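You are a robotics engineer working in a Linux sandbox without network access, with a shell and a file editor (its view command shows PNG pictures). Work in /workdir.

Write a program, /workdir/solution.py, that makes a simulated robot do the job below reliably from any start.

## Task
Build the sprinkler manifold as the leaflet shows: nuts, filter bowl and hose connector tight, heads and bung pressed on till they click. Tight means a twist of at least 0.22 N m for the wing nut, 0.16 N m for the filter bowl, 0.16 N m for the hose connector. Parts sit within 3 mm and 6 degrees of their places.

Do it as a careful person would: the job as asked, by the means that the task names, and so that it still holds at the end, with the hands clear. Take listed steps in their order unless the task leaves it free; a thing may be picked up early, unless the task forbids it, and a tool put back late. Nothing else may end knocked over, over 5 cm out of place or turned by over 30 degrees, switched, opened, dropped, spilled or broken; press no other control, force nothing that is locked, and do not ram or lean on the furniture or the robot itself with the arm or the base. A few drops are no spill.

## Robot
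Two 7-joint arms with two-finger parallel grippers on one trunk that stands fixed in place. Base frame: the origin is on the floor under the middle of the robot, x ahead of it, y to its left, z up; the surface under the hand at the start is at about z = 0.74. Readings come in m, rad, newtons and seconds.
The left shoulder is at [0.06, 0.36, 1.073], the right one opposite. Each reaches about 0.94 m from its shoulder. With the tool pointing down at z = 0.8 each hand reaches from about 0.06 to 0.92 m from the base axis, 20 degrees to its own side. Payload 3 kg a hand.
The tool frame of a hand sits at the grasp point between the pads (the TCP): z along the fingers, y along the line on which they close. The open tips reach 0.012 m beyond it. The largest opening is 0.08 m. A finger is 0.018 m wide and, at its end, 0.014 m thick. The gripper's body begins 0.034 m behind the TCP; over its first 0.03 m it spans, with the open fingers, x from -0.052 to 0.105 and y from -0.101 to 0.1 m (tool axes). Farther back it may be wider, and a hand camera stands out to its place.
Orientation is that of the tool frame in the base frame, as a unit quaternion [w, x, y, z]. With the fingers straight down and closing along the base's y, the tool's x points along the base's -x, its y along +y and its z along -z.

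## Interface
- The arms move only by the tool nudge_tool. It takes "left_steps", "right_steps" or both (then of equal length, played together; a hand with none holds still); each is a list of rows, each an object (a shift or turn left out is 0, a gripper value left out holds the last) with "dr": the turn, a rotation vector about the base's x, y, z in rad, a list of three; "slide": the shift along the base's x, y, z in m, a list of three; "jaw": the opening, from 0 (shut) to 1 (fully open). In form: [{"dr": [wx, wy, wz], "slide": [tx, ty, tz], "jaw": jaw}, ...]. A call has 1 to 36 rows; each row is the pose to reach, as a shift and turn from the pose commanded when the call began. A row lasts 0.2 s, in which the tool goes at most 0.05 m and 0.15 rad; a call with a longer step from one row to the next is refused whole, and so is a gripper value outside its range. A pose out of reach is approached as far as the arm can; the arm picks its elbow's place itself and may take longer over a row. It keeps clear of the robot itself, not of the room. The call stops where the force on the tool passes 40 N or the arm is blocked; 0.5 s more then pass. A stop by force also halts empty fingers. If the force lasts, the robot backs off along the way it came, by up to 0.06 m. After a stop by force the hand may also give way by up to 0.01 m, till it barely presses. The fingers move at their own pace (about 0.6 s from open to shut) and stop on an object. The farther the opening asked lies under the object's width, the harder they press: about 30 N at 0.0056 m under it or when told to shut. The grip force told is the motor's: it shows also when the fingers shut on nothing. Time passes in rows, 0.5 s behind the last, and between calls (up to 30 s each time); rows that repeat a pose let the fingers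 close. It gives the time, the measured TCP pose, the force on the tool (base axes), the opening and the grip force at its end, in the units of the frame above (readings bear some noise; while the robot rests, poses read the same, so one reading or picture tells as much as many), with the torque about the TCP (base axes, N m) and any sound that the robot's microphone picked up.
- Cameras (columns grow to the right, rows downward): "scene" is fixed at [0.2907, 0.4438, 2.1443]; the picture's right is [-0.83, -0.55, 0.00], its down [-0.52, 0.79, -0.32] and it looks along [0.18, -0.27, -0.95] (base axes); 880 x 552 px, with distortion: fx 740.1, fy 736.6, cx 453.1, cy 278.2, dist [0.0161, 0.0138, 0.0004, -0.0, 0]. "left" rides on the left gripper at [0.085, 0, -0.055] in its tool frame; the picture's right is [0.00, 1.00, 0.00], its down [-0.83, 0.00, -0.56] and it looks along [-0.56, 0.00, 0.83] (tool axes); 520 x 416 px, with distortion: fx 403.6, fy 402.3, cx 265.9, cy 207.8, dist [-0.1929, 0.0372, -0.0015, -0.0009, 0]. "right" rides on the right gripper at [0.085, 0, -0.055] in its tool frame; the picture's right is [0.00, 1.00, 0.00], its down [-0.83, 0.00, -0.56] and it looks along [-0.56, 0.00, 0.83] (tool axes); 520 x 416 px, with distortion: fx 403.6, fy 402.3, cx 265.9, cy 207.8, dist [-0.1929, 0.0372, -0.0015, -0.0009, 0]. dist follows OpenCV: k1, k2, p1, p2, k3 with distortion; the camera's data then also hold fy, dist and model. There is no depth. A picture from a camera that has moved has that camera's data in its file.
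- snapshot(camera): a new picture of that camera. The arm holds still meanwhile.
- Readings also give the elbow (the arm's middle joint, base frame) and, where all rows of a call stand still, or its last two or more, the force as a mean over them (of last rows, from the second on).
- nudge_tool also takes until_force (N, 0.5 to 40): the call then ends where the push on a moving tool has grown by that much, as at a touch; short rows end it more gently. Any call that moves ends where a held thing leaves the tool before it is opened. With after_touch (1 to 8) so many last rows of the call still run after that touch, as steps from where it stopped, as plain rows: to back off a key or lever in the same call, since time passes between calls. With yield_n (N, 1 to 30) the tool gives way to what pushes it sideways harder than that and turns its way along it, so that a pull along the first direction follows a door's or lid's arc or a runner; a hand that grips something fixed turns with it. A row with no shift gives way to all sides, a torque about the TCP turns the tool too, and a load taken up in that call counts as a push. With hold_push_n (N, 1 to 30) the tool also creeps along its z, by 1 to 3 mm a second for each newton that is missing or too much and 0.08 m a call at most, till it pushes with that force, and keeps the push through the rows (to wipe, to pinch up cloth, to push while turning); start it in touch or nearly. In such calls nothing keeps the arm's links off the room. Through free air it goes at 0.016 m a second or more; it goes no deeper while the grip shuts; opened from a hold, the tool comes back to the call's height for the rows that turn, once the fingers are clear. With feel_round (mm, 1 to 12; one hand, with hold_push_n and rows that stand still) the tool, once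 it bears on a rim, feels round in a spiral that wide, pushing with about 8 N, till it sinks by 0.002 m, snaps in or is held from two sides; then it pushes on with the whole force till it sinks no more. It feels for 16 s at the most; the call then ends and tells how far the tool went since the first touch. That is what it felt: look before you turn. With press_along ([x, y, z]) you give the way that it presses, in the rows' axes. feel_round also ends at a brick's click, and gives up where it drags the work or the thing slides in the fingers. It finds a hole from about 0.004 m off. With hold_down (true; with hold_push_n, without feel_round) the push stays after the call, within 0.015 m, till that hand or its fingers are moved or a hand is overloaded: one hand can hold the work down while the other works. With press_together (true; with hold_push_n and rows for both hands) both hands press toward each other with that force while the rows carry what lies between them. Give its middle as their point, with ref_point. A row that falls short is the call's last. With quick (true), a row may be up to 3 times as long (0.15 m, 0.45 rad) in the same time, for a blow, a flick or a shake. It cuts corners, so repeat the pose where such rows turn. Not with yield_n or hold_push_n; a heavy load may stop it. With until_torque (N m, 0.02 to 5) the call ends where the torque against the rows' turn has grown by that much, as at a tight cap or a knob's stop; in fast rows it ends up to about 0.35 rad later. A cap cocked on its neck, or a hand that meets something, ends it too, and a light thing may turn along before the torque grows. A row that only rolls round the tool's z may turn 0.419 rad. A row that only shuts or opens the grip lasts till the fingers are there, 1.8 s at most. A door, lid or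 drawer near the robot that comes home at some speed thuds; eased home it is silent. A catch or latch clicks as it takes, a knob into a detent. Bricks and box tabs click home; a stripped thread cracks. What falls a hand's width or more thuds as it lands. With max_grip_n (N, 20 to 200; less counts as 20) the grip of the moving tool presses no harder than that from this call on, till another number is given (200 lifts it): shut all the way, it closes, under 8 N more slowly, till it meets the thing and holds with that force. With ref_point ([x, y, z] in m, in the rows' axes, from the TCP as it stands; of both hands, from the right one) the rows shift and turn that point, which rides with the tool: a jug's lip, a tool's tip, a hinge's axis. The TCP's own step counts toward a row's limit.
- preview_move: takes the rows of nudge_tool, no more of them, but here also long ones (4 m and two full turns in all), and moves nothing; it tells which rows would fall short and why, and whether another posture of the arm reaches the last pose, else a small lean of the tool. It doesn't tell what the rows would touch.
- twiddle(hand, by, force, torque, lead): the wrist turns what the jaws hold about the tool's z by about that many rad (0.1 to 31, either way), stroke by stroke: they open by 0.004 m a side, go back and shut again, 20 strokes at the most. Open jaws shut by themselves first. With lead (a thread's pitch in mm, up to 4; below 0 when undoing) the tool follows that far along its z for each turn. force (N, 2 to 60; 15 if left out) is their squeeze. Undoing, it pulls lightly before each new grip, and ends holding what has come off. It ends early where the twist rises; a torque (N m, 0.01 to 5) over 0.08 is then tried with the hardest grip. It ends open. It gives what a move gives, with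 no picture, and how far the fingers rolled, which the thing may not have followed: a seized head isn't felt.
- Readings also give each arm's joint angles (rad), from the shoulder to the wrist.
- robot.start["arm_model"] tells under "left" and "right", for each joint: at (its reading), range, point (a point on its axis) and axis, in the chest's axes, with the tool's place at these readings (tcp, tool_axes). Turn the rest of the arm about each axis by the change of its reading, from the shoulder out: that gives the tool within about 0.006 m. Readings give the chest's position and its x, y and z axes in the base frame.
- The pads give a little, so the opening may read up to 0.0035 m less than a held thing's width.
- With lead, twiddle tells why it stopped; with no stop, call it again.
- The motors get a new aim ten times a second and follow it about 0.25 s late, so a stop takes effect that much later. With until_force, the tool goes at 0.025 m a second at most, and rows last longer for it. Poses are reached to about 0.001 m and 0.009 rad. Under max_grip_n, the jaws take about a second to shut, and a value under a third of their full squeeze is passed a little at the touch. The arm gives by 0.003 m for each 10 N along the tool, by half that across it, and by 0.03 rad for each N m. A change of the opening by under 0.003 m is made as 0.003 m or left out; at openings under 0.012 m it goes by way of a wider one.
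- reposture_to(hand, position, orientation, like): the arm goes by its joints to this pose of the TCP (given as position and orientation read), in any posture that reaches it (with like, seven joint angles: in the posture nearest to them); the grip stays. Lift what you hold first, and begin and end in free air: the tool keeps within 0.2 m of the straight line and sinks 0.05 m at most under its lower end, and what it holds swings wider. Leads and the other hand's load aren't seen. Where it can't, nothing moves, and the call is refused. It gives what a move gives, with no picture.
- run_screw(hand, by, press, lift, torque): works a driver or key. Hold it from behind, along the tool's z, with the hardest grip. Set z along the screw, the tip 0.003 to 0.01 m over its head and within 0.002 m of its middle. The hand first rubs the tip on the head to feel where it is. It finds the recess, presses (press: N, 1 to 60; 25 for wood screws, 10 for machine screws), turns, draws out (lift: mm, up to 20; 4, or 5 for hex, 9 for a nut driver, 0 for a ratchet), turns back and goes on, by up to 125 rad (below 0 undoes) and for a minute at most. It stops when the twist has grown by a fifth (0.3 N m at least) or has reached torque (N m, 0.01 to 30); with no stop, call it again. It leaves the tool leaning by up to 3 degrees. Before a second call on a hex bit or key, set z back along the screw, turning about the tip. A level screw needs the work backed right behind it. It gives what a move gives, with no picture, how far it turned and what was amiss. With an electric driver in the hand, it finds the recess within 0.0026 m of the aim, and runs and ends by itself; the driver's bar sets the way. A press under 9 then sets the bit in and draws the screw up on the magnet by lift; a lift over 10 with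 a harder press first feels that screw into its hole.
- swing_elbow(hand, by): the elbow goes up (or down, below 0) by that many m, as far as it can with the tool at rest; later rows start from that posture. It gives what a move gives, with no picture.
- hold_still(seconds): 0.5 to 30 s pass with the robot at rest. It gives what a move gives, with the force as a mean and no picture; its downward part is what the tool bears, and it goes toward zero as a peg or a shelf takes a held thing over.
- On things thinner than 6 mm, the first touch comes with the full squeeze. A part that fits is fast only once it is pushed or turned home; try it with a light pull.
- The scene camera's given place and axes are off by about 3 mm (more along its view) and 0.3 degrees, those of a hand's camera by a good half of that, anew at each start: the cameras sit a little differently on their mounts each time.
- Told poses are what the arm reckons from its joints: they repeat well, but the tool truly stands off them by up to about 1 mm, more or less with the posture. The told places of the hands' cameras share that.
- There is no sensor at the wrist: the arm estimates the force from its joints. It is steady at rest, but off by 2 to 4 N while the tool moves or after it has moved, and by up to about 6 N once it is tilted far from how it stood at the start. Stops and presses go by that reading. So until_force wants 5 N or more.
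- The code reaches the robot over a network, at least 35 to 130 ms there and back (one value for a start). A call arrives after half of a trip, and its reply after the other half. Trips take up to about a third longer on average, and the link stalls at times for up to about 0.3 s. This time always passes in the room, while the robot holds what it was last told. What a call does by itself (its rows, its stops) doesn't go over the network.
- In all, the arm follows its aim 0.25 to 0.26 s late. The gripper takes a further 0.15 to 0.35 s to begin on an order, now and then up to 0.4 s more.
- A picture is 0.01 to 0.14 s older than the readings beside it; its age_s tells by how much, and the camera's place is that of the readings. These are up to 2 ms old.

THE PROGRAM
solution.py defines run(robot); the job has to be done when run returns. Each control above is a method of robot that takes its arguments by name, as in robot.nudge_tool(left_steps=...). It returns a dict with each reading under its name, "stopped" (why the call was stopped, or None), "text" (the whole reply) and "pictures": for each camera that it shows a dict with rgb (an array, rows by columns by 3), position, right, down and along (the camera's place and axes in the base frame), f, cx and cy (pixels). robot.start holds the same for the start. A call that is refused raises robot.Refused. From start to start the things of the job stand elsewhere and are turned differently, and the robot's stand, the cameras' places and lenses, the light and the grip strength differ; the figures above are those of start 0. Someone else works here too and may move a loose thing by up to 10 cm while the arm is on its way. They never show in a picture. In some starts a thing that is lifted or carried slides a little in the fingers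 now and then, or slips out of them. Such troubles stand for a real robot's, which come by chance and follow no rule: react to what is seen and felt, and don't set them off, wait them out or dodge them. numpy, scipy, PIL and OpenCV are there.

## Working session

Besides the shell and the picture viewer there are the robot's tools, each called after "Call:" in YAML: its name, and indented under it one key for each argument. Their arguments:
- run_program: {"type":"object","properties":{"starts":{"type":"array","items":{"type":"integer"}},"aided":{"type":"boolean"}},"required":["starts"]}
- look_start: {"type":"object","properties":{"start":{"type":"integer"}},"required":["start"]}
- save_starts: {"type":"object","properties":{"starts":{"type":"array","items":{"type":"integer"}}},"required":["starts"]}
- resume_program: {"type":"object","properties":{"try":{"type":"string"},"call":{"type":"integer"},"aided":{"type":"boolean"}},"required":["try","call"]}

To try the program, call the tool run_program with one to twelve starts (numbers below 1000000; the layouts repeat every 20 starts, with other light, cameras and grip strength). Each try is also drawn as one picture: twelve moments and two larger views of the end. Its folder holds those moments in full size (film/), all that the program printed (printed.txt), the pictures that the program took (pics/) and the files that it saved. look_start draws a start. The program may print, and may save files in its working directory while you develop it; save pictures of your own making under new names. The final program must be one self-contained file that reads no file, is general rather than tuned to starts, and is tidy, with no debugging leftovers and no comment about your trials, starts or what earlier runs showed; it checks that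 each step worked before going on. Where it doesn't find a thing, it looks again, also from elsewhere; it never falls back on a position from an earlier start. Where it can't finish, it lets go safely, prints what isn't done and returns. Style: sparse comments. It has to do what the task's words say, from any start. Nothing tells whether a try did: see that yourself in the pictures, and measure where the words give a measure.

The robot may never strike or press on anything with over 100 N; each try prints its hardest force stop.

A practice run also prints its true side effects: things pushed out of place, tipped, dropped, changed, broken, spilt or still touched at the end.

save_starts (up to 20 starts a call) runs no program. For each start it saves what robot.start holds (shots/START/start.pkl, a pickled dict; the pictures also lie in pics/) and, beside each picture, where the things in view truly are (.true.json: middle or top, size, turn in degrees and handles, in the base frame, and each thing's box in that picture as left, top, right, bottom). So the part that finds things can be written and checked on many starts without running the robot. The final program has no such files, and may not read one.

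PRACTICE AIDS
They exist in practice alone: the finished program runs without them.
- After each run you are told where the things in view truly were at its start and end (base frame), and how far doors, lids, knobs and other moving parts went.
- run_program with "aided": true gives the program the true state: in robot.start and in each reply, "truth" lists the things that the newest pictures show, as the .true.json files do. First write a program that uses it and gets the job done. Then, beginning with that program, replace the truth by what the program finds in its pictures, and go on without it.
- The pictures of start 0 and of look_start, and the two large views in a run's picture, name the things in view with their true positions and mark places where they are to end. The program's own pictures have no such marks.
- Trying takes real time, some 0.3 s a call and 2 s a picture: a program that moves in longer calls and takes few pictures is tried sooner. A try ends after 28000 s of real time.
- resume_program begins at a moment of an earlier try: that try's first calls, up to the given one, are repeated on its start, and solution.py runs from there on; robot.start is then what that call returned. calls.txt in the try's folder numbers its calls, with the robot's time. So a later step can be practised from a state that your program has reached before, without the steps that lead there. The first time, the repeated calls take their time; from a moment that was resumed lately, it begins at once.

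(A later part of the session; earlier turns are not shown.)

Call:
run_program:
  starts: [163,164,165,166,167,168,169,170,171,182]

```text
start 163: the program ran to its end; ended at 761 s after 376 calls; force stops 0; side effects: none; picture: runs/051_start163/film.png
truly, at the start (base frame, m): manifold pipe middle [0.5, 0.001, 0.775], turned -95.0 degrees; rubber grommet middle [0.45, -0.403, 0.763], turned -4.0 degrees; long riser middle [0.655, -0.308, 0.818], turned -95.0 degrees; short riser middle [0.609, -0.33, 0.792], turned -18.0 degrees; rubber grommet middle [0.519, -0.45, 0.763], turned -9.0 degrees; medium riser middle [0.661, -0.249, 0.808], turned -95.0 degrees; filter screen middle [0.604, 0.317, 0.779], turned 92.0 degrees; wing nut middle [0.568, 0.244, 0.759], turned -169.0 degrees; wing nut middle [0.484, 0.299, 0.759], turned 69.0 degrees; red sprinkler head middle [0.595, -0.376, 0.765], turned 173.0 degrees; green sprinkler head middle [0.423, -0.357, 0.765], turned -102.0 degrees; blue sprinkler head middle [0.701, -0.443, 0.765], turned -123.0 degrees; filter bowl middle [0.698, 0.404, 0.773], turned -138.0 degrees; hose connector middle [0.527, 0.364, 0.768], turned 47.0 degrees; flushing bung middle [0.538, 0.202, 0.765], turned -119.0 degrees; riser block middle [0.655, -0.308, 0.764], turned -95.0 degrees
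truly, at the end (base frame, m): manifold pipe middle [0.634, -0.011, 0.8], turned -96.0 degrees; rubber grommet middle [0.45, -0.403, 0.763], turned -4.0 degrees; long riser middle [0.655, -0.308, 0.818], turned -95.0 degrees; rubber grommet middle [0.427, -0.283, 0.763], turned -141.0 degrees; short riser middle [0.609, -0.33, 0.792], turned -18.0 degrees; rubber grommet middle [0.519, -0.45, 0.763], turned -9.0 degrees; medium riser middle [0.661, -0.249, 0.808], turned -95.0 degrees; filter screen middle [0.655, 0.068, 0.843], turned 62.0 degrees; wing nut middle [0.606, -0.054, 0.792], turned 53.0 degrees; wing nut middle [0.615, 0.038, 0.792], turned -122.0 degrees; red sprinkler head middle [0.595, -0.376, 0.765], turned 173.0 degrees; green sprinkler head middle [0.423, -0.357, 0.765], turned -102.0 degrees; blue sprinkler head middle [0.701, -0.443, 0.765], turned -123.0 degrees; filter bowl middle [0.698, 0.404, 0.773], turned -138.0 degrees; hose connector middle [0.527, 0.364, 0.768], turned 47.0 degrees; flushing bung middle [0.538, 0.202, 0.765], turned -119.0 degrees
Trouble: the filter screen is not right down
Trouble: the filter screen is not right down
Trouble: the filter screen is not right down
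Trouble: the filter screen is not right down
Trouble: the filter screen is not right down
Trouble: the filter screen is not right down
Trouble: the filter screen is not right down
Trouble: the filter screen is not right down
Trouble: the filter screen is not right down
Trouble: the filter screen is not right down
Trouble: the filter screen is not right down
Trouble: the filter screen is not right down
Trouble: the filter screen is not right down
Trouble: the filter screen is not right down
Not done: filter screen, filter bowl, bung, hose connector, short riser's grommet, medium riser's grommet, long riser's grommet, short riser, medium riser, long riser, green head, blue head, red head

start 164: the program ran to its end; ended at 1883 s after 851 calls; force stops 0; side effects: none; picture: runs/051_start164/film.png
truly, at the start (base frame, m): manifold pipe middle [0.648, 0.117, 0.775], turned -89.0 degrees; rubber grommet middle [0.655, -0.217, 0.763], turned -25.0 degrees; long riser middle [0.834, -0.175, 0.818], turned -89.0 degrees; rubber grommet middle [0.683, -0.321, 0.763], turned 79.0 degrees; short riser middle [0.784, -0.086, 0.792], turned -91.0 degrees; rubber grommet middle [0.725, -0.108, 0.763], turned 90.0 degrees; medium riser middle [0.833, -0.115, 0.808], turned -89.0 degrees; filter screen middle [0.606, 0.402, 0.779], turned -73.0 degrees; wing nut middle [0.616, 0.352, 0.759], turned -15.0 degrees; wing nut middle [0.802, 0.52, 0.759], turned -68.0 degrees; red sprinkler head middle [0.629, -0.134, 0.765], turned 135.0 degrees; green sprinkler head middle [0.736, -0.219, 0.765], turned -169.0 degrees; blue sprinkler head middle [0.856, -0.293, 0.765], turned 59.0 degrees; filter bowl middle [0.9, 0.511, 0.773], turned -34.0 degrees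; hose connector middle [0.66, 0.48, 0.768], turned -2.0 degrees; flushing bung middle [0.711, 0.475, 0.765], turned -91.0 degrees
truly, at the end (base frame, m): manifold pipe middle [0.781, 0.118, 0.8], turned -89.0 degrees; rubber grommet middle [0.793, 0.14, 0.821], turned -84.0 degrees; long riser middle [0.793, 0.14, 0.874], turned -15.0 degrees; rubber grommet middle [0.795, 0.03, 0.821], turned 51.0 degrees; short riser middle [0.794, 0.084, 0.854], turned -45.0 degrees; rubber grommet middle [0.794, 0.084, 0.821], turned 65.0 degrees; medium riser middle [0.795, 0.03, 0.864], turned -119.0 degrees; wing nut middle [0.757, 0.166, 0.792], turned -113.0 degrees; wing nut middle [0.759, 0.074, 0.792], turned 57.0 degrees; red sprinkler head middle [0.793, 0.14, 0.938], turned 165.0 degrees; green sprinkler head middle [0.794, 0.084, 0.898], turned 115.0 degrees; blue sprinkler head middle [0.795, 0.03, 0.918], turned 134.0 degrees; filter bowl middle [0.792, 0.2, 0.845], turned -106.0 degrees; hose connector middle [0.791, 0.258, 0.833], turned 61.0 degrees; flushing bung middle [0.795, -0.02, 0.822], turned 29.0 degrees
Trouble: the fingers did not find the right wing nut's wings
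Trouble: the filter bowl slipped out of the hand
Trouble: the medium riser's grommet is not where it was

start 165: the program ran to its end; ended at 1789 s after 781 calls; force stops 0; side effects: none; picture: runs/051_start165/film.png
truly, at the start (base frame, m): manifold pipe middle [0.536, 0.035, 0.775], turned 84.0 degrees; rubber grommet middle [0.596, -0.31, 0.763], turned -24.0 degrees; long riser middle [0.721, -0.312, 0.818], turned -93.0 degrees; rubber grommet middle [0.51, -0.359, 0.763], turned -87.0 degrees; short riser middle [0.649, -0.418, 0.792], turned 97.0 degrees; rubber grommet middle [0.597, -0.432, 0.763], turned 159.0 degrees; medium riser middle [0.724, -0.252, 0.808], turned -93.0 degrees; filter screen middle [0.548, 0.338, 0.779], turned 158.0 degrees; wing nut middle [0.587, 0.407, 0.759], turned 42.0 degrees; wing nut middle [0.555, 0.276, 0.759], turned 166.0 degrees; red sprinkler head middle [0.712, -0.552, 0.752], turned -11.0 degrees; green sprinkler head middle [0.562, -0.195, 0.765], turned -68.0 degrees; blue sprinkler head middle [0.523, -0.416, 0.765], turned -38.0 degrees; filter bowl middle [0.716, 0.224, 0.773], turned -13.0 degrees; hose connector middle [0.65, 0.368, 0.768], turned -1.0 degrees; flushing bung middle [0.731, 0.393, 0.765], turned 72.0 degrees
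truly, at the end (base frame, m): manifold pipe middle [0.689, -0.015, 0.8], turned -93.0 degrees; rubber grommet middle [0.701, -0.05, 0.821], turned 7.0 degrees; long riser middle [0.703, 0.005, 0.874], turned -64.0 degrees; rubber grommet middle [0.703, 0.005, 0.821], turned -145.0 degrees; short riser middle [0.7, -0.049, 0.854], turned 130.0 degrees; rubber grommet middle [0.698, -0.105, 0.821], turned -113.0 degrees; medium riser middle [0.697, -0.105, 0.864], turned -120.0 degrees; wing nut middle [0.663, -0.059, 0.792], turned -111.0 degrees; wing nut middle [0.668, 0.033, 0.792], turned -114.0 degrees; red sprinkler head middle [0.703, 0.005, 0.938], turned -16.0 degrees; green sprinkler head middle [0.7, -0.049, 0.898], turned -49.0 degrees; blue sprinkler head middle [0.697, -0.105, 0.918], turned -24.0 degrees; filter bowl middle [0.706, 0.065, 0.845], turned 103.0 degrees; hose connector middle [0.708, 0.123, 0.833], turned 46.0 degrees; flushing bung middle [0.695, -0.155, 0.822], turned 132.0 degrees

start 166: the program ran to its end; ended at 1573 s after 713 calls; force stops 0; side effects: none; picture: runs/051_start166/film.png
truly, at the start (base frame, m): manifold pipe middle [0.606, 0.056, 0.775], turned -93.0 degrees; rubber grommet middle [0.605, -0.2, 0.763], turned 77.0 degrees; long riser middle [0.772, -0.248, 0.818], turned -93.0 degrees; rubber grommet middle [0.605, -0.371, 0.763], turned -35.0 degrees; short riser middle [0.817, -0.334, 0.792], turned -98.0 degrees; rubber grommet middle [0.554, -0.213, 0.763], turned -7.0 degrees; medium riser middle [0.775, -0.188, 0.808], turned -93.0 degrees; filter screen middle [0.663, 0.277, 0.779], turned 159.0 degrees; wing nut middle [0.831, 0.427, 0.759], turned -176.0 degrees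; wing nut middle [0.793, 0.315, 0.759], turned -114.0 degrees; red sprinkler head middle [0.659, -0.137, 0.765], turned 95.0 degrees; green sprinkler head middle [0.72, -0.368, 0.765], turned -83.0 degrees; blue sprinkler head middle [0.618, -0.274, 0.765], turned -99.0 degrees; filter bowl middle [0.673, 0.445, 0.773], turned -37.0 degrees; hose connector middle [0.608, 0.426, 0.768], turned -109.0 degrees; flushing bung middle [0.631, 0.323, 0.765], turned 85.0 degrees
truly, at the end (base frame, m): manifold pipe middle [0.741, 0.048, 0.8], turned -93.0 degrees; rubber grommet middle [0.752, 0.013, 0.821], turned 82.0 degrees; long riser middle [0.754, 0.068, 0.874], turned -17.0 degrees; rubber grommet middle [0.755, 0.068, 0.821], turned -141.0 degrees; short riser middle [0.752, 0.012, 0.854], turned -70.0 degrees; rubber grommet middle [0.749, -0.042, 0.821], turned -10.0 degrees; medium riser middle [0.749, -0.042, 0.864], turned -106.0 degrees; wing nut middle [0.714, 0.004, 0.792], turned -111.0 degrees; wing nut middle [0.719, 0.096, 0.792], turned -114.0 degrees; red sprinkler head middle [0.754, 0.068, 0.938], turned 80.0 degrees; green sprinkler head middle [0.752, 0.012, 0.898], turned -53.0 degrees; blue sprinkler head middle [0.749, -0.041, 0.918], turned -84.0 degrees; filter bowl middle [0.758, 0.128, 0.845], turned -30.0 degrees; hose connector middle [0.761, 0.186, 0.833], turned 45.0 degrees; flushing bung middle [0.746, -0.091, 0.822], turned -138.0 degrees
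Trouble: the left wing nut is not where it was

start 167: the program ran to its end; ended at 1730 s after 759 calls; force stops 0; side effects: none; picture: runs/051_start167/film.png
truly, at the start (base frame, m): manifold pipe middle [0.59, 0.054, 0.775], turned -90.0 degrees; rubber grommet middle [0.709, -0.24, 0.763], turned 21.0 degrees; long riser middle [0.773, -0.24, 0.818], turned -90.0 degrees; rubber grommet middle [0.573, -0.25, 0.763], turned -135.0 degrees; short riser middle [0.557, -0.374, 0.792], turned -105.0 degrees; rubber grommet middle [0.636, -0.355, 0.763], turned -48.0 degrees; medium riser middle [0.773, -0.18, 0.808], turned -90.0 degrees; filter screen middle [0.744, 0.349, 0.779], turned 171.0 degrees; wing nut middle [0.574, 0.453, 0.759], turned -30.0 degrees; wing nut middle [0.57, 0.402, 0.759], turned -84.0 degrees; red sprinkler head middle [0.543, -0.141, 0.765], turned 83.0 degrees; green sprinkler head middle [0.709, -0.353, 0.765], turned 138.0 degrees; blue sprinkler head middle [0.642, -0.142, 0.765], turned -90.0 degrees; filter bowl middle [0.663, 0.395, 0.773], turned 2.0 degrees; hose connector middle [0.775, 0.422, 0.768], turned 0.0 degrees; flushing bung middle [0.575, 0.252, 0.765], turned 49.0 degrees
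truly, at the end (base frame, m): manifold pipe middle [0.723, 0.054, 0.8], turned -90.0 degrees; rubber grommet middle [0.736, 0.02, 0.821], turned 16.0 degrees; long riser middle [0.736, 0.075, 0.874], turned -15.0 degrees; rubber grommet middle [0.737, -0.036, 0.821], turned -135.0 degrees; short riser middle [0.736, 0.02, 0.854], turned -75.0 degrees; rubber grommet middle [0.736, 0.075, 0.821], turned -142.0 degrees; medium riser middle [0.737, -0.036, 0.864], turned -104.0 degrees; wing nut middle [0.7, 0.101, 0.792], turned 68.0 degrees; wing nut middle [0.7, 0.009, 0.792], turned -115.0 degrees; red sprinkler head middle [0.736, 0.075, 0.938], turned 98.0 degrees; green sprinkler head middle [0.736, 0.02, 0.898], turned 168.0 degrees; blue sprinkler head middle [0.738, -0.036, 0.918], turned -90.0 degrees; filter bowl middle [0.735, 0.135, 0.845], turned 0.0 degrees; hose connector middle [0.735, 0.193, 0.833], turned 179.0 degrees; flushing bung middle [0.736, -0.085, 0.822], turned 80.0 degrees

start 168: the program ran to its end; ended at 1884 s after 797 calls; force stops 1, the hardest at 40 N; side effects: none; picture: runs/051_start168/film.png
truly, at the start (base frame, m): manifold pipe middle [0.546, 0.039, 0.775], turned -94.0 degrees; rubber grommet middle [0.532, -0.165, 0.763], turned -89.0 degrees; long riser middle [0.707, -0.267, 0.818], turned -94.0 degrees; rubber grommet middle [0.618, -0.414, 0.763], turned 152.0 degrees; short riser middle [0.475, -0.318, 0.792], turned 6.0 degrees; rubber grommet middle [0.632, -0.258, 0.763], turned -103.0 degrees; medium riser middle [0.712, -0.207, 0.808], turned -94.0 degrees; filter screen middle [0.534, 0.31, 0.779], turned -54.0 degrees; wing nut middle [0.721, 0.37, 0.759], turned -43.0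 degrees; wing nut middle [0.735, 0.303, 0.759], turned -95.0 degrees; red sprinkler head middle [0.494, -0.21, 0.765], turned 27.0 degrees; green sprinkler head middle [0.669, -0.412, 0.765], turned 50.0 degrees; blue sprinkler head middle [0.501, -0.398, 0.765], turned -109.0 degrees; filter bowl middle [0.795, 0.396, 0.773], turned 95.0 degrees; hose connector middle [0.627, 0.436, 0.768], turned -149.0 degrees; flushing bung middle [0.547, 0.413, 0.765], turned 148.0 degrees
truly, at the end (base frame, m): manifold pipe middle [0.679, 0.03, 0.8], turned -94.0 degrees; rubber grommet middle [0.69, -0.005, 0.821], turned -89.0 degrees; long riser middle [0.694, 0.051, 0.874], turned -78.0 degrees; rubber grommet middle [0.694, 0.051, 0.821], turned -143.0 degrees; short riser middle [0.689, -0.005, 0.854], turned 37.0 degrees; rubber grommet middle [0.685, -0.059, 0.821], turned -68.0 degrees; medium riser middle [0.685, -0.059, 0.864], turned -107.0 degrees; wing nut middle [0.653, -0.013, 0.792], turned 67.0 degrees; wing nut middle [0.659, 0.079, 0.792], turned -112.0 degrees; red sprinkler head middle [0.694, 0.051, 0.938], turned 57.0 degrees; green sprinkler head middle [0.689, -0.005, 0.898], turned 80.0 degrees; blue sprinkler head middle [0.686, -0.058, 0.918], turned -79.0 degrees; filter bowl middle [0.698, 0.11, 0.845], turned 60.0 degrees; hose connector middle [0.702, 0.168, 0.833], turned 105.0 degrees; flushing bung middle [0.681, -0.109, 0.822], turned -152.0 degrees
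Trouble: the pipe is not in the grip (33.5 mm)
Trouble: the left wing nut is not where it was

start 169: the program ran to its end; ended at 1818 s after 790 calls; force stops 0; side effects: none; picture: runs/051_start169/film.png
truly, at the start (base frame, m): manifold pipe middle [0.627, -0.02, 0.775], turned -88.0 degrees; rubber grommet middle [0.597, -0.453, 0.763], turned 142.0 degrees; long riser middle [0.819, -0.307, 0.818], turned -88.0 degrees; rubber grommet middle [0.612, -0.224, 0.763], turned -17.0 degrees; short riser middle [0.736, -0.415, 0.792], turned -129.0 degrees; rubber grommet middle [0.776, -0.477, 0.753], turned -32.0 degrees; medium riser middle [0.817, -0.247, 0.808], turned -88.0 degrees; filter screen middle [0.57, 0.274, 0.779], turned 141.0 degrees; wing nut middle [0.717, 0.259, 0.759], turned 5.0 degrees; wing nut middle [0.768, 0.252, 0.759], turned -23.0 degrees; red sprinkler head middle [0.86, -0.506, 0.753], turned 75.0 degrees; green sprinkler head middle [0.633, -0.387, 0.765], turned 17.0 degrees; blue sprinkler head middle [0.728, -0.238, 0.765], turned -22.0 degrees; filter bowl middle [0.608, 0.203, 0.773], turned 27.0 degrees; hose connector middle [0.747, 0.389, 0.768], turned 118.0 degrees; flushing bung middle [0.607, 0.354, 0.765], turned 153.0 degrees
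truly, at the end (base frame, m): manifold pipe middle [0.761, -0.016, 0.8], turned -88.0 degrees; rubber grommet middle [0.777, -0.104, 0.821], turned -158.0 degrees; long riser middle [0.772, 0.005, 0.874], turned -58.0 degrees; rubber grommet middle [0.775, -0.049, 0.821], turned 5.0 degrees; short riser middle [0.775, -0.049, 0.854], turned -100.0 degrees; rubber grommet middle [0.773, 0.006, 0.821], turned 128.0 degrees; medium riser middle [0.776, -0.104, 0.864], turned -120.0 degrees; wing nut middle [0.739, -0.061, 0.792], turned 67.0 degrees; wing nut middle [0.735, 0.031, 0.792], turned 79.0 degrees; red sprinkler head middle [0.772, 0.004, 0.938], turned 170.0 degrees; green sprinkler head middle [0.775, -0.049, 0.898], turned 47.0 degrees; blue sprinkler head middle [0.776, -0.105, 0.918], turned -22.0 degrees; filter bowl middle [0.77, 0.065, 0.845], turned -172.0 degrees; hose connector middle [0.768, 0.123, 0.833], turned -89.0 degrees
Trouble: the bung is not where it was
Trouble: the long riser's grommet does not sit right in the hand

start 170: the program ran to its end; ended at 812 s after 394 calls; force stops 0; side effects: none; picture: runs/051_start170/film.png
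truly, at the start (base frame, m): manifold pipe middle [0.536, 0.023, 0.775], turned -96.0 degrees; rubber grommet middle [0.611, -0.268, 0.763], turned 105.0 degrees; long riser middle [0.689, -0.288, 0.818], turned -96.0 degrees; rubber grommet middle [0.623, -0.324, 0.763], turned -95.0 degrees; short riser middle [0.585, -0.196, 0.792], turned 116.0 degrees; rubber grommet middle [0.565, -0.343, 0.763], turned 114.0 degrees; medium riser middle [0.695, -0.228, 0.808], turned -96.0 degrees; filter screen middle [0.614, 0.364, 0.779], turned -102.0 degrees; wing nut middle [0.735, 0.391, 0.759], turned 41.0 degrees; wing nut middle [0.539, 0.392, 0.759], turned -176.0 degrees; red sprinkler head middle [0.484, -0.392, 0.765], turned -106.0 degrees; green sprinkler head middle [0.483, -0.319, 0.765], turned -142.0 degrees; blue sprinkler head middle [0.684, -0.431, 0.765], turned -46.0 degrees; filter bowl middle [0.71, 0.246, 0.773], turned 28.0 degrees; hose connector middle [0.611, 0.272, 0.768], turned 121.0 degrees; flushing bung middle [0.725, 0.334, 0.765], turned -95.0 degrees
truly, at the end (base frame, m): manifold pipe middle [0.67, 0.008, 0.8], turned -96.0 degrees; rubber grommet middle [0.611, -0.268, 0.763], turned 105.0 degrees; long riser middle [0.689, -0.288, 0.818], turned -96.0 degrees; rubber grommet middle [0.623, -0.324, 0.763], turned -95.0 degrees; short riser middle [0.585, -0.196, 0.792], turned 116.0 degrees; rubber grommet middle [0.565, -0.343, 0.763], turned 114.0 degrees; medium riser middle [0.695, -0.228, 0.808], turned -96.0 degrees; filter screen middle [0.69, 0.088, 0.849], turned -132.0 degrees; wing nut middle [0.642, -0.034, 0.792], turned -119.0 degrees; wing nut middle [0.651, 0.058, 0.792], turned -118.0 degrees; red sprinkler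 head middle [0.484, -0.392, 0.765], turned -106.0 degrees; green sprinkler head middle [0.483, -0.319, 0.765], turned -142.0 degrees; blue sprinkler head middle [0.684, -0.431, 0.765], turned -46.0 degrees; filter bowl middle [0.71, 0.246, 0.773], turned 28.0 degrees; hose connector middle [0.611, 0.272, 0.768], turned 121.0 degrees; flushing bung middle [0.725, 0.334, 0.765], turned -95.0 degrees
Trouble: the filter screen is not right down
Trouble: the filter screen is not right down
Trouble: the filter screen is not right down
Trouble: the filter screen is not right down
Trouble: the filter screen is not right down
Trouble: the filter screen is not right down
Trouble: the filter screen is not right down
Trouble: the filter screen is not right down
Trouble: the filter screen is not right down
Trouble: the filter screen is not right down
Trouble: the filter screen is not right down
Trouble: the filter screen is not right down
Trouble: the filter screen is not right down
Trouble: the filter screen is not right down
Not done: filter screen, filter bowl, bung, hose connector, short riser's grommet, medium riser's grommet, long riser's grommet, short riser, medium riser, long riser, green head, blue head, red head

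start 171: the program ran to its end; ended at 1781 s after 812 calls; force stops 0; side effects: herb line riser0 is still touched; picture: runs/051_start171/film.png
truly, at the start (base frame, m): manifold pipe middle [0.648, 0.014, 0.775], turned -90.0 degrees; rubber grommet middle [0.656, -0.22, 0.763], turned -90.0 degrees; long riser middle [0.831, -0.279, 0.818], turned -90.0 degrees; rubber grommet middle [0.611, -0.253, 0.763], turned -12.0 degrees; short riser middle [0.878, -0.419, 0.792], turned 2.0 degrees; rubber grommet middle [0.74, -0.201, 0.763], turned -22.0 degrees; medium riser middle [0.831, -0.219, 0.808], turned -90.0 degrees; filter screen middle [0.598, 0.313, 0.779], turned 155.0 degrees; wing nut middle [0.698, 0.211, 0.759], turned 64.0 degrees; wing nut middle [0.709, 0.37, 0.759], turned -36.0 degrees; red sprinkler head middle [0.776, -0.353, 0.765], turned 151.0 degrees; green sprinkler head middle [0.715, -0.091, 0.765], turned 90.0 degrees; blue sprinkler head middle [0.648, -0.406, 0.765], turned 162.0 degrees; filter bowl middle [0.772, 0.298, 0.774], turned -93.0 degrees; hose connector middle [0.616, 0.384, 0.768], turned -178.0 degrees; flushing bung middle [0.616, 0.253, 0.765], turned -13.0 degrees
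truly, at the end (base frame, m): manifold pipe middle [0.783, 0.015, 0.8], turned -90.0 degrees; rubber grommet middle [0.796, -0.074, 0.821], turned -67.0 degrees; long riser middle [0.769, 0.015, 1.093], turned -61.0 degrees; rubber grommet middle [0.796, 0.036, 0.821], turned -95.0 degrees; short riser middle [0.796, -0.019, 0.854], turned 33.0 degrees; rubber grommet middle [0.795, -0.019, 0.821], turned -129.0 degrees; medium riser middle [0.796, -0.074, 0.864], turned -120.0 degrees; wing nut middle [0.76, -0.03, 0.792], turned -110.0 degrees; wing nut middle [0.759, 0.062, 0.792], turned -112.0 degrees; red sprinkler head middle [0.776, -0.353, 0.765], turned 151.0 degrees; green sprinkler head middle [0.715, -0.091, 0.765], turned 90.0 degrees; blue sprinkler head middle [0.648, -0.406, 0.765], turned 162.0 degrees; filter bowl middle [0.795, 0.096, 0.845], turned -88.0 degrees; hose connector middle [0.795, 0.154, 0.833], turned 60.0 degrees; flushing bung middle [0.796, -0.124, 0.822], turned -43.0 degrees; mounting slab middle [0.795, 0.016, 0.775], turned -90.0 degrees
Trouble: the right wing nut slipped out of the hand
Trouble: the filter screen slipped out of the hand
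Trouble: the filter bowl is not where it was
Trouble: the filter bowl slipped out of the hand
Trouble: the filter bowl slipped out of the hand
Trouble: the right arm was stopped: it fell short
Trouble: the right arm was stopped: it fell short
Trouble: the right arm was stopped: it fell short
Trouble: the right arm was stopped: it fell short
Trouble: the right arm was stopped: it fell short
Trouble: the right arm was stopped: it fell short
Trouble: the right arm was stopped: it fell short
Trouble: the right arm was stopped: it fell short
Trouble: the right arm was stopped: it fell short
Trouble: the right arm was stopped: it fell short
Trouble: the right arm was stopped: it fell short
Trouble: the right arm was stopped: it fell short
Trouble: the right arm was stopped: it fell short
Trouble: the right arm was stopped: it fell short
Trouble: the right arm was stopped: it fell short
Trouble: the right arm was stopped: it fell short
Trouble: the right arm was stopped: it fell short
Trouble: the right arm was stopped: it fell short
Trouble: the right arm was stopped: it fell short
Trouble: the right arm was stopped: it fell short
Not done: long riser, green head, blue head, red head

start 182: the program ran to its end; ended at 1756 s after 760 calls; force stops 0; side effects: none; picture: runs/051_start182/film.png
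truly, at the start (base frame, m): manifold pipe middle [0.477, 0.055, 0.775], turned 93.0 degrees; rubber grommet middle [0.561, -0.08, 0.763], turned 93.0 degrees; long riser middle [0.704, -0.174, 0.818], turned -85.0 degrees; rubber grommet middle [0.702, -0.297, 0.763], turned -38.0 degrees; short riser middle [0.653, -0.174, 0.792], turned 69.0 degrees; rubber grommet middle [0.504, -0.322, 0.763], turned -56.0 degrees; medium riser middle [0.699, -0.115, 0.808], turned -85.0 degrees; filter screen middle [0.443, 0.311, 0.779], turned 134.0 degrees; wing nut middle [0.55, 0.091, 0.759], turned -51.0 degrees; wing nut middle [0.551, 0.377, 0.759], turned -63.0 degrees; red sprinkler head middle [0.624, -0.315, 0.765], turned -86.0 degrees; green sprinkler head middle [0.55, -0.272, 0.765], turned 177.0 degrees; blue sprinkler head middle [0.604, -0.123, 0.765], turned -85.0 degrees; filter bowl middle [0.726, 0.503, 0.773], turned 41.0 degrees; hose connector middle [0.621, 0.368, 0.768], turned -128.0 degrees; flushing bung middle [0.535, 0.472, 0.765], turned 100.0 degrees
truly, at the end (base frame, m): manifold pipe middle [0.629, 0.114, 0.8], turned -85.0 degrees; rubber grommet middle [0.645, 0.081, 0.821], turned 85.0 degrees; long riser middle [0.64, 0.137, 0.874], turned -58.0 degrees; rubber grommet middle [0.65, 0.027, 0.821], turned -67.0 degrees; short riser middle [0.645, 0.081, 0.854], turned -97.0 degrees; rubber grommet middle [0.64, 0.136, 0.821], turned 64.0 degrees; medium riser middle [0.649, 0.028, 0.864], turned -104.0 degrees; wing nut middle [0.602, 0.159, 0.792], turned -90.0 degrees; wing nut middle [0.61, 0.067, 0.792], turned -111.0 degrees; red sprinkler head middle [0.64, 0.137, 0.938], turned -40.0 degrees; green sprinkler head middle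 [0.645, 0.081, 0.898], turned -93.0 degrees; blue sprinkler head middle [0.649, 0.028, 0.918], turned -55.0 degrees; filter bowl middle [0.634, 0.196, 0.845], turned 92.0 degrees; hose connector middle [0.629, 0.254, 0.833], turned 2.0 degrees; flushing bung middle [0.654, -0.023, 0.822], turned 56.0 degrees
```

```bash
cd /workdir && sed -n 280,325p src/i_job.py && cat src/g_arm.py && cat pn.py && ls runs/051_start163 && ls runs/051_start163/pics | tail -70 | grep png | tr '\n' ' '
```

```text
            s = self.over_seat(arm, height)
            if norm((s - arm.at)[:2]) < 0.004 and norm((s - arm.at)[3:]) < 3:
                return s
            arm.move(moved(s, 0.008 * UP), step=0.004)
        raise Trouble(f"the {arm.part.name} does not line up")

    def push_in(self, arm, start):
        """Lowers the held part, pushing harder as long as it goes on in; returns whether it went in."""
        part = arm.part
        rim = part.rim - part.seat[2]
        arm.snapped = False
        for force, least in PUSHES:
            arm.move(moved(start, -(rim + 0.01 + force * GIVE) * UP), step=0.001, until_force=force)
            sunk = self.bench.goal(part).p[2] + rim - (arm.pose * arm.hold).p[2]
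            note("  push", force, "%.1f/%.0f" % (sunk * 1000, rim * 1000), (arm.pose.p - start[:3])[:2] * 1000)  #DEV
            if not part.push:
                return sunk > (4 if part.shape is NUT else 2.5) * MM or part.shape is BOWL
            buckled = part.is_riser and norm(arm.pose.p[:2] - start[:2]) > 4 * MM
            if buckled or (sunk < least * MM and not arm.snapped):
                return False
            if arm.snapped or force >= part.push or (sunk > rim - 0.5 * MM and not part.clicks):
                return True

    def insert(self, arm, place):
        part = arm.part
        rim = part.rim - part.seat[2]
        self.travel(arm, moved(place, (rim + 0.012) * UP))
        for offset in SEARCH:
            start = self.aim(arm, rim + 0.004, any(offset))
            start = moved(start, about_z(start[3]) @ np.r_[offset, 0] * MM)
            if any(offset): note("  offset", offset)  #DEV
            arm.move(moved(start, 0.008 * UP), start, step=0.004)
            arm.touching, arm.at[:2] = True, arm.pose.p[:2]
            arm.move(start)
            if self.push_in(arm, start):
                break
            arm.move(moved(start, 0.008 * UP), step=0.004)
            arm.touching = False
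        else:
            raise Trouble(f"the {part.name} does not go in")
        part.pose, part.mounted = arm.pose * arm.hold, True
        arm.let_go(arm.grasp.width + 6 * MM)
        arm.rise(0.035)
        part.home = arm.snapped
        return arm

# ---------------------------------------------------------------- arms

def stance_of(pose, near_yaw):
    lean = unit(pose.axis[:2]) * np.degrees(np.arccos(np.clip(-pose.R[2, 2], -1, 1)))
    upright = turn(np.radians([-lean[1], lean[0], 0])) @ pose.R
    return np.array([*pose.p, near_yaw + wrap(heading(upright[:, 1]) - 90 - near_yaw), *lean])


class Arm:
    def __init__(self, robot, side):
        self.robot, self.side = robot, side
        self.sign = 1 if side == "left" else -1
        model = robot.start["arm_model"][side]
        chest = Pose(robot.start["chest position"], np.array(robot.start["chest axes"]).T)
        self.q0, self.limits = np.array(model["at"]), np.array(model["range"])
        self.points, self.axes = chest(model["point"]), unit(np.array(model["axis"]) @ chest.R.T)
        self.home = chest * Pose(model["tcp"], np.array(model["tool_axes"]).T)
        self.shoulder = self.points[0]
        self.mount = Pose()
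        self.part = self.hold = self.grasp = None
        self.touching = self.parked = self.snapped = False
        self.read(robot.start)
        self.at, self.doubt = stance_of(self.pose, 0), 1.0

    def read(self, reply):
        w, x, y, z = reply[self.side + "_orientation"]
        self.pose = Pose(reply[self.side + "_position"], Rotation.from_quat([x, y, z, w]).as_matrix())
        self.opening = reply[self.side + "_opening"]
        self.joints = np.array(reply[self.side + "_joint angles"])
        self.force = np.array(reply[self.side + "_force"])
        self.torque = np.array(reply[self.side + "_ft_torque"])  #DEV
        self.stopped = reply["stopped"] or ""
        self.snapped |= any(sound in str(reply.get("heard", "")) for sound in ("snap", "click"))
        self.reply = reply  #DEV
        if reply.get("heard"): note("   heard", reply["heard"], reply["t"])  #DEV

    @property
    def load(self):
        return [self.part.at(self.pose * self.hold, self.grasp.shape)] if self.part else []

    @property
    def contorted(self):
        """Whether the elbow has drifted sideways or the wrist has flipped."""
        return abs(self.joints[2]) > 1 - 0.4 * abs(self.joints[1]) or self.joints[5] < 0.1

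    def bearing(self, p):
        return heading(np.asarray(p) - self.shoulder)

    def yaws(self, p, step, through=0.0):
        """The yaws within the wrist's range at a place."""
        middle = self.bearing(p) - 45 * self.sign
        yaws = through + step * np.arange(-720 // step, 720 // step)
        return yaws[np.abs(yaws - middle) < 165]

    def forward(self, q):
        n = len(q)
        R, t = np.tile(np.eye(3), (n, 1, 1)), np.zeros((n, 3))
        points, axes = np.zeros((n, 7, 3)), np.zeros((n, 7, 3))
        for j in range(7):
            points[:, j], axes[:, j] = R @ self.points[j] + t, R @ self.axes[j]
            R = R @ turn(np.outer(q[:, j] - self.q0[j], self.axes[j]))
            t = points[:, j] - R @ self.points[j]
        return R @ self.home.p + t, R @ self.home.R, points, axes

    def solve(self, stances):
        """Elbow-up joint angles for each stance, the error that is left, and the joints' places and axes."""
        p, goal = stances[:, :3], tool_axes(stances)
        swing = self.bearing(p - 0.2 * goal[:, :, 2])
        q = np.tile([0.0, 0.5, 0.0, 1.7, 0.0, 0.9, 0.0], (len(p), 1))
        q[:, 0] = np.radians(swing) * self.axes[0, 2]
        q[:, 6] = np.radians(stances[:, 3] - swing) * np.sign(self.axes[6, 2])
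        ease = np.array([1, 1, 0.15, 1, 1, 1, 1])
        for _ in range(20):
            tcp, R, points, axes = self.forward(q)
            error = np.hstack([p - tcp, 0.2 * rotvec(goal @ R.transpose(0, 2, 1))])
            J = np.concatenate([np.cross(axes, tcp[:, None] - points), 0.2 * axes], 2) * ease[:, None]
            step = (J @ np.linalg.solve(J.transpose(0, 2, 1) @ J + 2e-4 * np.eye(6), error[..., None]))[..., 0] * ease
            q += step / np.maximum(1, np.abs(step).max(1, keepdims=True) / 0.4)
            q[:, 3] = np.maximum(q[:, 3], 0.55)
        return q, norm(error), points, axes

    def postures(self, stances):
        """How strained the arm is in each stance (over 1: too much), and points in its wrist."""
        q, error, points, axes = self.solve(stances)
        margin = np.minimum(q - self.limits[:, 0], self.limits[:, 1] - q).min(1)
        strain = np.max([error / MM, (0.5 - margin) / 0.36, (1.0 - q[:, 3]) / 0.3,
                         (0.75 - q[:, 5]) / 0.4, (np.abs(q[:, 4]) - 1.0) / 0.6], axis=0)
        flange, wrist, sideways = stances[:, :3] - 0.2 * tool_axes(stances)[:, :, 2], points[:, 5], 0.05 * axes[:, 5]
        return strain, np.stack([flange, wrist + sideways, wrist - sideways, 0.7 * wrist + 0.3 * points[:, 3]], 1)

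    def send(self, path, jaw=None, **options):
        """Runs one call and returns the rest of the path, if it was cut short.

        Rows count from the commanded pose, which is tracked here and corrected by the readings.
        """
        turns = rotvec(tool_axes(path) @ tool_axes(self.at).T)
        rows = [{"slide": (s[:3] - self.at[:3]).tolist(), "dr": dr.tolist()} for s, dr in zip(path, turns)]
        if jaw is not None:
            rows[0]["jaw"] = float(np.clip(jaw / 0.08, 0, 1))
        self.parked = False
        self.read(self.robot.nudge_tool(**{self.side + "_steps": rows}, **options))
        away = norm(path[:, :3] - self.pose.p) + np.abs(wrap(path[:, 3] - stance_of(self.pose, 0)[3])) * 2 * MM
        measured = stance_of(self.pose, path[away.argmin(), 3] if self.stopped else path[-1, 3])
        error = measured - path[-1]
        if not self.stopped and not self.touching and (norm(error[:3]) > 0.008 or norm(error[3:]) > 4):
            self.stopped = FELL_SHORT
        if self.stopped:
            self.at, self.doubt = measured, 1.0
        else:
            share = 0 if self.touching else self.doubt / (self.doubt + 1)
            self.at, self.doubt = path[-1] + share * error, self.doubt * (1 - share) + 0.03
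        if SLIPPED in self.stopped and self.part:
            raise Trouble(f"the {self.part.name} slipped out of the hand")
        return path[away.argmin():]

    def move(self, *stations, jaw=None, step=0.03, angle=7.5, **options):
        """Goes through the stations; returns whether a touch or a twist that was asked for stopped it."""
        path, repeats = between([self.at, *stations], step, angle), 0
        while len(path):
            rest, path = self.send(path[:36], jaw, **options), path[36:]
            if "limit" in self.stopped: note("  FORCE", self.stopped[20:90])  #DEV
            if "asked" in self.stopped or ("force" in self.stopped and "until_force" in options):
                return True
            lagging = self.stopped == FELL_SHORT and norm(self.force) < 14
            nearly = lagging and len(between([self.at, rest[-1]], 0.005, 3)) < 6
            if self.stopped: note("  STOP", self.stopped[:90], self.at, rest[-1], self.joints, self.force)  #DEV
            if (nearly or SLIPPED in self.stopped) and repeats < 2:
                path, repeats = between([self.at, *rest, *path], step, angle), repeats + 1
            elif self.stopped:
                raise Trouble(f"the {self.side} arm was stopped: {self.stopped}")
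        return False

    def reposture(self, s):
        x, y, z, w = Rotation.from_matrix(tool_axes(s)).as_quat().tolist()
        like = self.solve(s[None])[0][0].tolist()
        self.read(self.robot.reposture_to(hand=self.side, position=s[:3].tolist(), orientation=[w, x, y, z], like=like))
        self.at, self.doubt = stance_of(self.pose, s[3]), 1.0

    def rise(self, by, **options):
        return self.move(moved(self.at, by * UP), **options)

    def roll(self, yaw):
        self.move(np.r_[self.at[:3], yaw, self.at[4:]], angle=20)

    def jaws(self, opening, **options):
        self.send(self.at[None], opening, **options)

    def let_go(self, opening):
        self.part = self.hold = None
        self.jaws(opening)
        self.touching = False


import glob,sys,cv2,numpy as np
cols,sc=int(sys.argv[1]),float(sys.argv[2]); ims=[]
for a in sys.argv[3:]:
    r,c=a.split(':')
    for k in c.split(','):
        f=glob.glob('runs/%s/pics/%03d_*.png'%(r.replace('_','_start'),int(k)))[0]
        im=cv2.resize(cv2.imread(f)[::-1,::-1],None,fx=sc,fy=sc,interpolation=cv2.INTER_AREA); cv2.putText(im,k,(4,18),0,.6,(0,255,255),2); ims.append(im)
while len(ims)%cols: ims.append(ims[0]*0)
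cv2.imwrite('v/a.png',np.vstack([np.hstack(ims[i:i+cols]) for i in range(0,len(ims),cols)]))
calls.txt
film
film.png
pics
printed.txt
solution.py
233_left.png 242_left.png 332_left.png 335_left.png 338_left.png 340_left.png 344_left.png 346_left.png 352_left.png 355_left.png 357_left.png 360_left.png 362_left.png 366_left.png 368_left.png 371_left.png 373_left.png 376_left.png 378_left.png 381_left.png 383_left.png 386_left.png 388_left.png 391_left.png 393_left.png 396_left.png 398_left.png 402_left.png 404_left.png 407_left.png 409_left.png 412_left.png 414_left.png 417_left.png 419_left.png 
```

```bash
cd /workdir && cat src/b_shapes.py && cut -c1-200 runs/051_start163/calls.txt | sed -n 280,335p
```

```text
# ---------------------------------------------------------------- shapes (drawn in mm)

def ring(radius, z, x=0.0, y=0.0, count=32):
    a = (np.arange(count) + 0.5) * 2 * np.pi / count
    return np.column_stack([x + radius * np.cos(a), y + radius * np.sin(a), np.full(count, float(z))])


def drum(radius, bottom, top, *more, x=0.0, y=0.0):
    return np.vstack([ring(r, z, x, y) for r, z in ((radius, bottom), (radius, top), *more)])


def barrel(radius, left, right, height):
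    return drum(radius, left, right)[:, [2, 1, 0]] + [0, 0, height]


def brick(xs, ys, zs):
    return np.array([(x, y, z) for x in xs for y in ys for z in zs], float)


def thinned(points, cell):
    return points[np.unique((points / cell).round(), axis=0, return_index=True)[1]]


class Shape:
    """A union of convex pieces; marks are level circles drawn on them, such as bores."""

    def __init__(self, *pieces, marks=(), step=1.5 * MM):
        self.pieces = [np.array(piece, float) * MM for piece in pieces]
        self.marks, self.step = marks, step
        self.hulls = [ConvexHull(piece) for piece in self.pieces]
        self.planes = [np.unique(hull.equations.round(7), axis=0) for hull in self.hulls]
        self.corners = np.vstack(self.pieces)
        self.middle = (self.corners.min(0) + self.corners.max(0)) / 2
        self.radius = norm(self.corners - self.middle).max()
        self.height = self.corners[:, 2].max()

    @cached_property
    def edges(self):
        """Points on the edges, each with its direction and the normals of its two faces."""
        edges = []
        for hull in self.hulls:
            normals = hull.equations[:, :3]
            for i, (corners, others) in enumerate(zip(hull.simplices, hull.neighbors)):
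                for k, j in enumerate(others):
                    if j > i and normals[i] @ normals[j] < 0.9999:
                        a, b = hull.points[np.delete(corners, k)]
                        count, way = int(np.ceil(norm(b - a) / self.step)), unit(b - a)
                        edges += [(a + (b - a) * (n + 0.5) / count, way, normals[i], normals[j]) for n in range(count)]
        for mark, facing in self.marks:
            for a, b in zip(mark * MM, np.roll(mark, 1, 0) * MM):
                edges.append(((a + b) / 2, unit(b - a), facing * UP, facing * UP))
        edges = np.array(edges)
        depth = np.min([(edges[:, 0] @ e[:, :3].T + e[:, 3]).max(1) for e in self.planes], 0)
        return edges[depth > -0.3 * MM]

    @cached_property
    def skin(self):
        points = []
        for hull in self.hulls:
            for a, b, c in hull.points[hull.simplices]:
                count = int(max(norm(b - a), norm(c - a), norm(c - b)) / (3 * self.step)) + 1
                m, n = np.triu_indices(count + 1)
                points.append(a + (np.outer(m, b - a) + np.outer(count - n, c - a)) / count)
        return np.vstack([thinned(np.vstack(points), 3 * self.step), thinned(self.corners, 2 * MM)])

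    def squeezed(self, across, share):
        M = np.eye(3) + (share - 1) * np.outer(across, across)
        return Shape(*(piece @ M / MM for piece in self.pieces), marks=[(mark @ M, side) for mark, side in self.marks])

    def outline(self, eye):
        """Points and directions of the edges that face the eye."""
        view = eye - self.edges[:, 0]
        first, second = ((view * self.edges[:, k]).sum(1) > 0 for k in (2, 3))
        cosine = (self.edges[:, 2] * self.edges[:, 3]).sum(1)
        crease = (cosine < 0.75) | (cosine > 0.99995)
        return self.edges[(first != second) | (crease & first), :2].transpose(1, 0, 2)

    def hides(self, points, eye, margin):
        hidden = np.zeros(len(points), bool)
        way = eye - points
        near = norm(np.cross(self.middle - points, unit(way))) < self.radius + abs(margin)
        if near.any():
            for e in self.planes:
                gap, slope = points[near] @ e[:, :3].T + e[:, 3] - margin, way[near] @ e[:, :3].T
                cross = -gap / np.where(np.abs(slope) < 1e-9, 1e-9, slope)
                enter = np.where(slope < -1e-9, cross, 0).max(1).clip(0)
                hidden[near] |= enter < np.where(slope < -1e-9, 1, cross).min(1).clip(None, 1)
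        return hidden


PORTS = dict(connector=-138, filter=-80, long=-20, short=35, medium=90, bung=140)
RISERS = dict(short=(80, "green"), medium=(100, "blue"), long=(120, "red"))
PORT_TOP, SLAB_TOP, STUD_TOP, LUG_TOP = 46, 25, 47, 6
STUD_X, STUD_Y, LUG_Y = 46, -35.7, -36
WING = [(6, 2.7), (12.2, 4.8), (16.9, 12.6), (15.8, 19), (9.9, 19), (6, 9.5)]

STUD = Shape(drum(2.9, -8, 15.8, (2.1, 16.8)), step=0.5 * MM)
SLAB = Shape(brick((-169.7, 169.7), (-54.7, 54.7), (0, SLAB_TOP - 1.4)),
             *(STUD.corners / MM + (x, STUD_Y, SLAB_TOP + LUG_TOP) for x in (-STUD_X, STUD_X)))
PIPE = Shape(barrel(12.5, -150, 150, 16),
             *(barrel(15.5, x - 17.5, x + 17.5, 16) for x in PORTS.values()),
             *(drum(14.5, 15, PORT_TOP, x=x) for name, x in PORTS.items() if name != "filter"),
             drum(23, 31, 35.6, x=PORTS["filter"]), drum(16.6, 25, PORT_TOP, x=PORTS["filter"]),
             *(brick((x - 12, x + 12), (-48, 0), (0, LUG_TOP)) for x in (-STUD_X, STUD_X)),
             marks=[(ring(12.3 if name == "filter" else 10.3, PORT_TOP, x), 1) for name, x in PORTS.items()]
             + [(ring(3.6, LUG_TOP, x, LUG_Y, 16), 1) for x in (-STUD_X, STUD_X)])
NUT = Shape(drum(7.3, 0, 9.5), *([(x, s * y, z) for y, z in WING for x in (-1.5, 1.5)] for s in (-1, 1)),
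            marks=[(ring(3.5, 0, count=16), -1), (ring(3.5, 9.5, count=16), 1)], step=MM)
SCREEN = Shape(drum(11.8, 0, 53, (10.8, 54)))
BOWL = Shape(drum(21, 0, 60, (17, 64)), marks=[(ring(17.3, 0), -1)])
CONNECTOR = Shape(drum(10, 0, 14), drum(16, 13, 26), drum(8, 25, 44, (6.5, 48)))
BUNG = Shape(drum(10, 0, 14), drum(14.5, 13, 24.5, (13, 26)))
GROMMET = Shape(drum(10, 0, 14), drum(14.5, 13, 23), marks=[(ring(6.2, 23), 1), (ring(6.2, 0), -1)])
HEAD = Shape(drum(8.5, 0, 14), drum(13, 13, 22, (4, 26)), marks=[(ring(4.6, 0), -1)])
BLOCK = Shape(brick((-85, 85), (-25, 25), (0, 24)))

# These three are drawn round the slab's middle.
MAT = Shape(brick((-450, 450), (-202, 386), (-12, 0)))
TABLE = Shape(brick((-750, 750), (-222, 500), (-40, -12)))
LEAFLET = Shape([(x, y, z) for x in (-214, 214) for y, z in ((166, 0), (316, 274), (330, 0))])

FINGER = Shape(brick((-9, 9), (0, 14.5), (-6, 12)),
               np.vstack([brick((-9, 9), (6, 14.5), (6,)), brick((-10.5, 10.5), (11, 25.5), (-22, -34))]))
HAND = Shape(np.vstack([brick((-21, 21), (-102, 102), (-34,)), brick((-32, 32), (-102, 102), (-95,))]),
             brick((-53, -28), (-18, 18), (-46, -82)),
             brick((-13, 13), (-13, 13), (-13, 13)) @ turn([0, -0.594, 0]).T + [92, 0, -65],
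             np.vstack([brick((22, 32), (-6, 6), (-88,)), brick((85, 95), (-6, 6), (-60,)), [(85, 0, -75)]]),
             np.vstack([drum(46, -95, -160), brick((-28, 28), (-98, 98), (-100, -145))]), step=2 * MM)


def riser_shape(length):
    return Shape(drum(5.75, 0, 19), drum(12, 18, 26), drum(6.75, 25, length - 8.5),
                 drum(4.4, length - 10, length - 1, (3.6, length)))


class Thing:
    round = is_riser = False

    def __init__(self, name, shape, pose=None, colour=None):
        self.name, self.shape, self.pose, self.colour = name, shape, pose, colour

    @property
    def centre(self):
        return self.pose(self.shape.middle)

    @property
    def bottom(self):
        return self.pose(self.shape.corners)[:, 2].min()

    def at(self, pose, shape=None):
        twin = object.__new__(type(self))
        twin.__dict__.update(self.__dict__, pose=pose, shape=shape or self.shape)
        return twin


class Part(Thing):
    """A loose part. Lengths are given in mm.

    seat: its foot's place on the pipe; rim: the height of what it goes into or over.
    grip, side_grip: the height on its axis and the width at which it is taken upright and otherwise.
    rise: how far the fingers may reach below the grip; lying: the tilts at which it rests on its side.
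    slack: the tilt from which it rights itself; pitch: the most that the hand may lean to mount it.
    push: the force that takes it home.
    """

    def __init__(self, name, shape, colour, seat, rim, grip, rise=9, side_grip=None, lying=(90,), slack=0,
                 pitch=32, push=0):
        super().__init__(name, shape, None, colour)
        self.seat, self.rim, self.rise = np.array(seat) * MM, rim * MM, rise * MM
        self.grip, self.side_grip = np.array(grip) * MM, np.array(side_grip or grip) * MM
        self.lying, self.slack, self.pitch, self.push = lying, slack, pitch, push
        self.round, self.clicks = shape not in (NUT, PIPE), shape in (BUNG, HEAD)
        self.is_riser = name.endswith("riser")
        self.handle = Pose([PORTS["long"] * MM, 0, 0], about_z(90)) if shape is PIPE else Pose()
        self.mounted = self.home = self.done = False

    @property
    def rolled(self):
        """Whether this is a wing nut that has sunk onto one wing."""
        return self.shape is NUT and abs(self.pose.R[2, 1]) > 0.15

    @property
    def toppled(self):
        return self.rolled or (self.shape is NUT and 100 < self.pose.tilt < 140)


def parts_in_order():
    def port(name, z):
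        return PORTS[name], 0, z

    parts = [Part("pipe", PIPE, "brown", (0, 0, 0), STUD_TOP - SLAB_TOP, (39.5, 29), rise=6.5)]
    parts += [Part(f"{side} wing nut", NUT, "pale", (x, STUD_Y, LUG_TOP), STUD_TOP - SLAB_TOP, (14.5, 33),
                   rise=7.5, slack=35)
              for side, x in (("left", -STUD_X), ("right", STUD_X))]
    parts += [Part("filter screen", SCREEN, "yellow", port("filter", 36), PORT_TOP, (45, 23.5), slack=8),
              Part("filter bowl", BOWL, "black", port("filter", 36), PORT_TOP, (50, 42), side_grip=(45, 42), slack=12),
              Part("bung", BUNG, "pale", port("bung", 32.4), PORT_TOP, (20, 28), rise=5.5, lying=(90, 71),
                   slack=12, push=34),
              Part("hose connector", CONNECTOR, "orange", port("connector", 32), PORT_TOP, (38, 16),
                   side_grip=(19.5, 31), lying=(90, 112), slack=10)]
    parts += [Part(f"{name} riser's grommet", GROMMET, "black", port(name, 33), PORT_TOP, (19, 29), rise=4.5,
                   lying=(73, 90), slack=12, push=34) for name in RISERS]
    parts += [Part(f"{name} riser", riser_shape(length), "pale", port(name, 38), 56, (length - 24, 13.5),
                   lying=(90 + np.degrees(5.25 / (length - 35)),), pitch=56, push=34)
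              for name, (length, _) in RISERS.items()]
    parts += [Part(f"{colour} head", HEAD, colour, port(name, length + 29), length + 38, (17.5, 25),
                   lying=(74, 90), slack=10, pitch=35, push=34) for name, (length, colour) in RISERS.items()]
    return parts


def fingers(tool, opening):
    return [Thing("finger", FINGER, tool * Pose([0, side * opening / 2, 0], about_z(90 - 90 * side)))
            for side in (1, -1)]


280 630.5 s nudge_tool
281 632.9 s nudge_tool
282 634.1 s nudge_tool
283 636.1 s nudge_tool
284 643.2 s nudge_tool
285 644.5 s nudge_tool
286 647.5 s nudge_tool
287 648.9 s nudge_tool
288 649.9 s nudge_tool
289 651.0 s nudge_tool
290 651.1 s snapshot
291 652.6 s nudge_tool
292 659.8 s nudge_tool
293 659.9 s snapshot
294 663.7 s nudge_tool
295 663.8 s snapshot
296 667.8 s nudge_tool
297 667.8 s snapshot
298 668.6 s nudge_tool
299 671.2 s nudge_tool
300 672.5 s nudge_tool
301 672.6 s snapshot
302 676.8 s nudge_tool
303 676.9 s snapshot
304 678.2 s nudge_tool
305 679.0 s nudge_tool
306 682.5 s nudge_tool
307 683.7 s nudge_tool
308 684.6 s nudge_tool
309 684.7 s snapshot
310 685.7 s nudge_tool
311 689.8 s nudge_tool
312 689.8 s snapshot
313 691.7 s nudge_tool
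314 691.7 s snapshot
315 692.7 s nudge_tool
316 694.8 s nudge_tool
317 694.8 s snapshot
318 696.9 s nudge_tool
319 697.0 s snapshot
320 697.9 s nudge_tool
321 700.2 s nudge_tool
322 700.3 s snapshot
323 702.4 s nudge_tool
324 702.4 s snapshot
325 703.4 s nudge_tool
326 705.6 s nudge_tool
327 705.7 s snapshot
328 707.6 s nudge_tool
329 707.6 s snapshot
330 708.6 s nudge_tool
331 711.1 s nudge_tool
332 711.1 s snapshot
333 713.2 s nudge_tool
334 713.2 s snapshot
335 714.4 s nudge_tool
```

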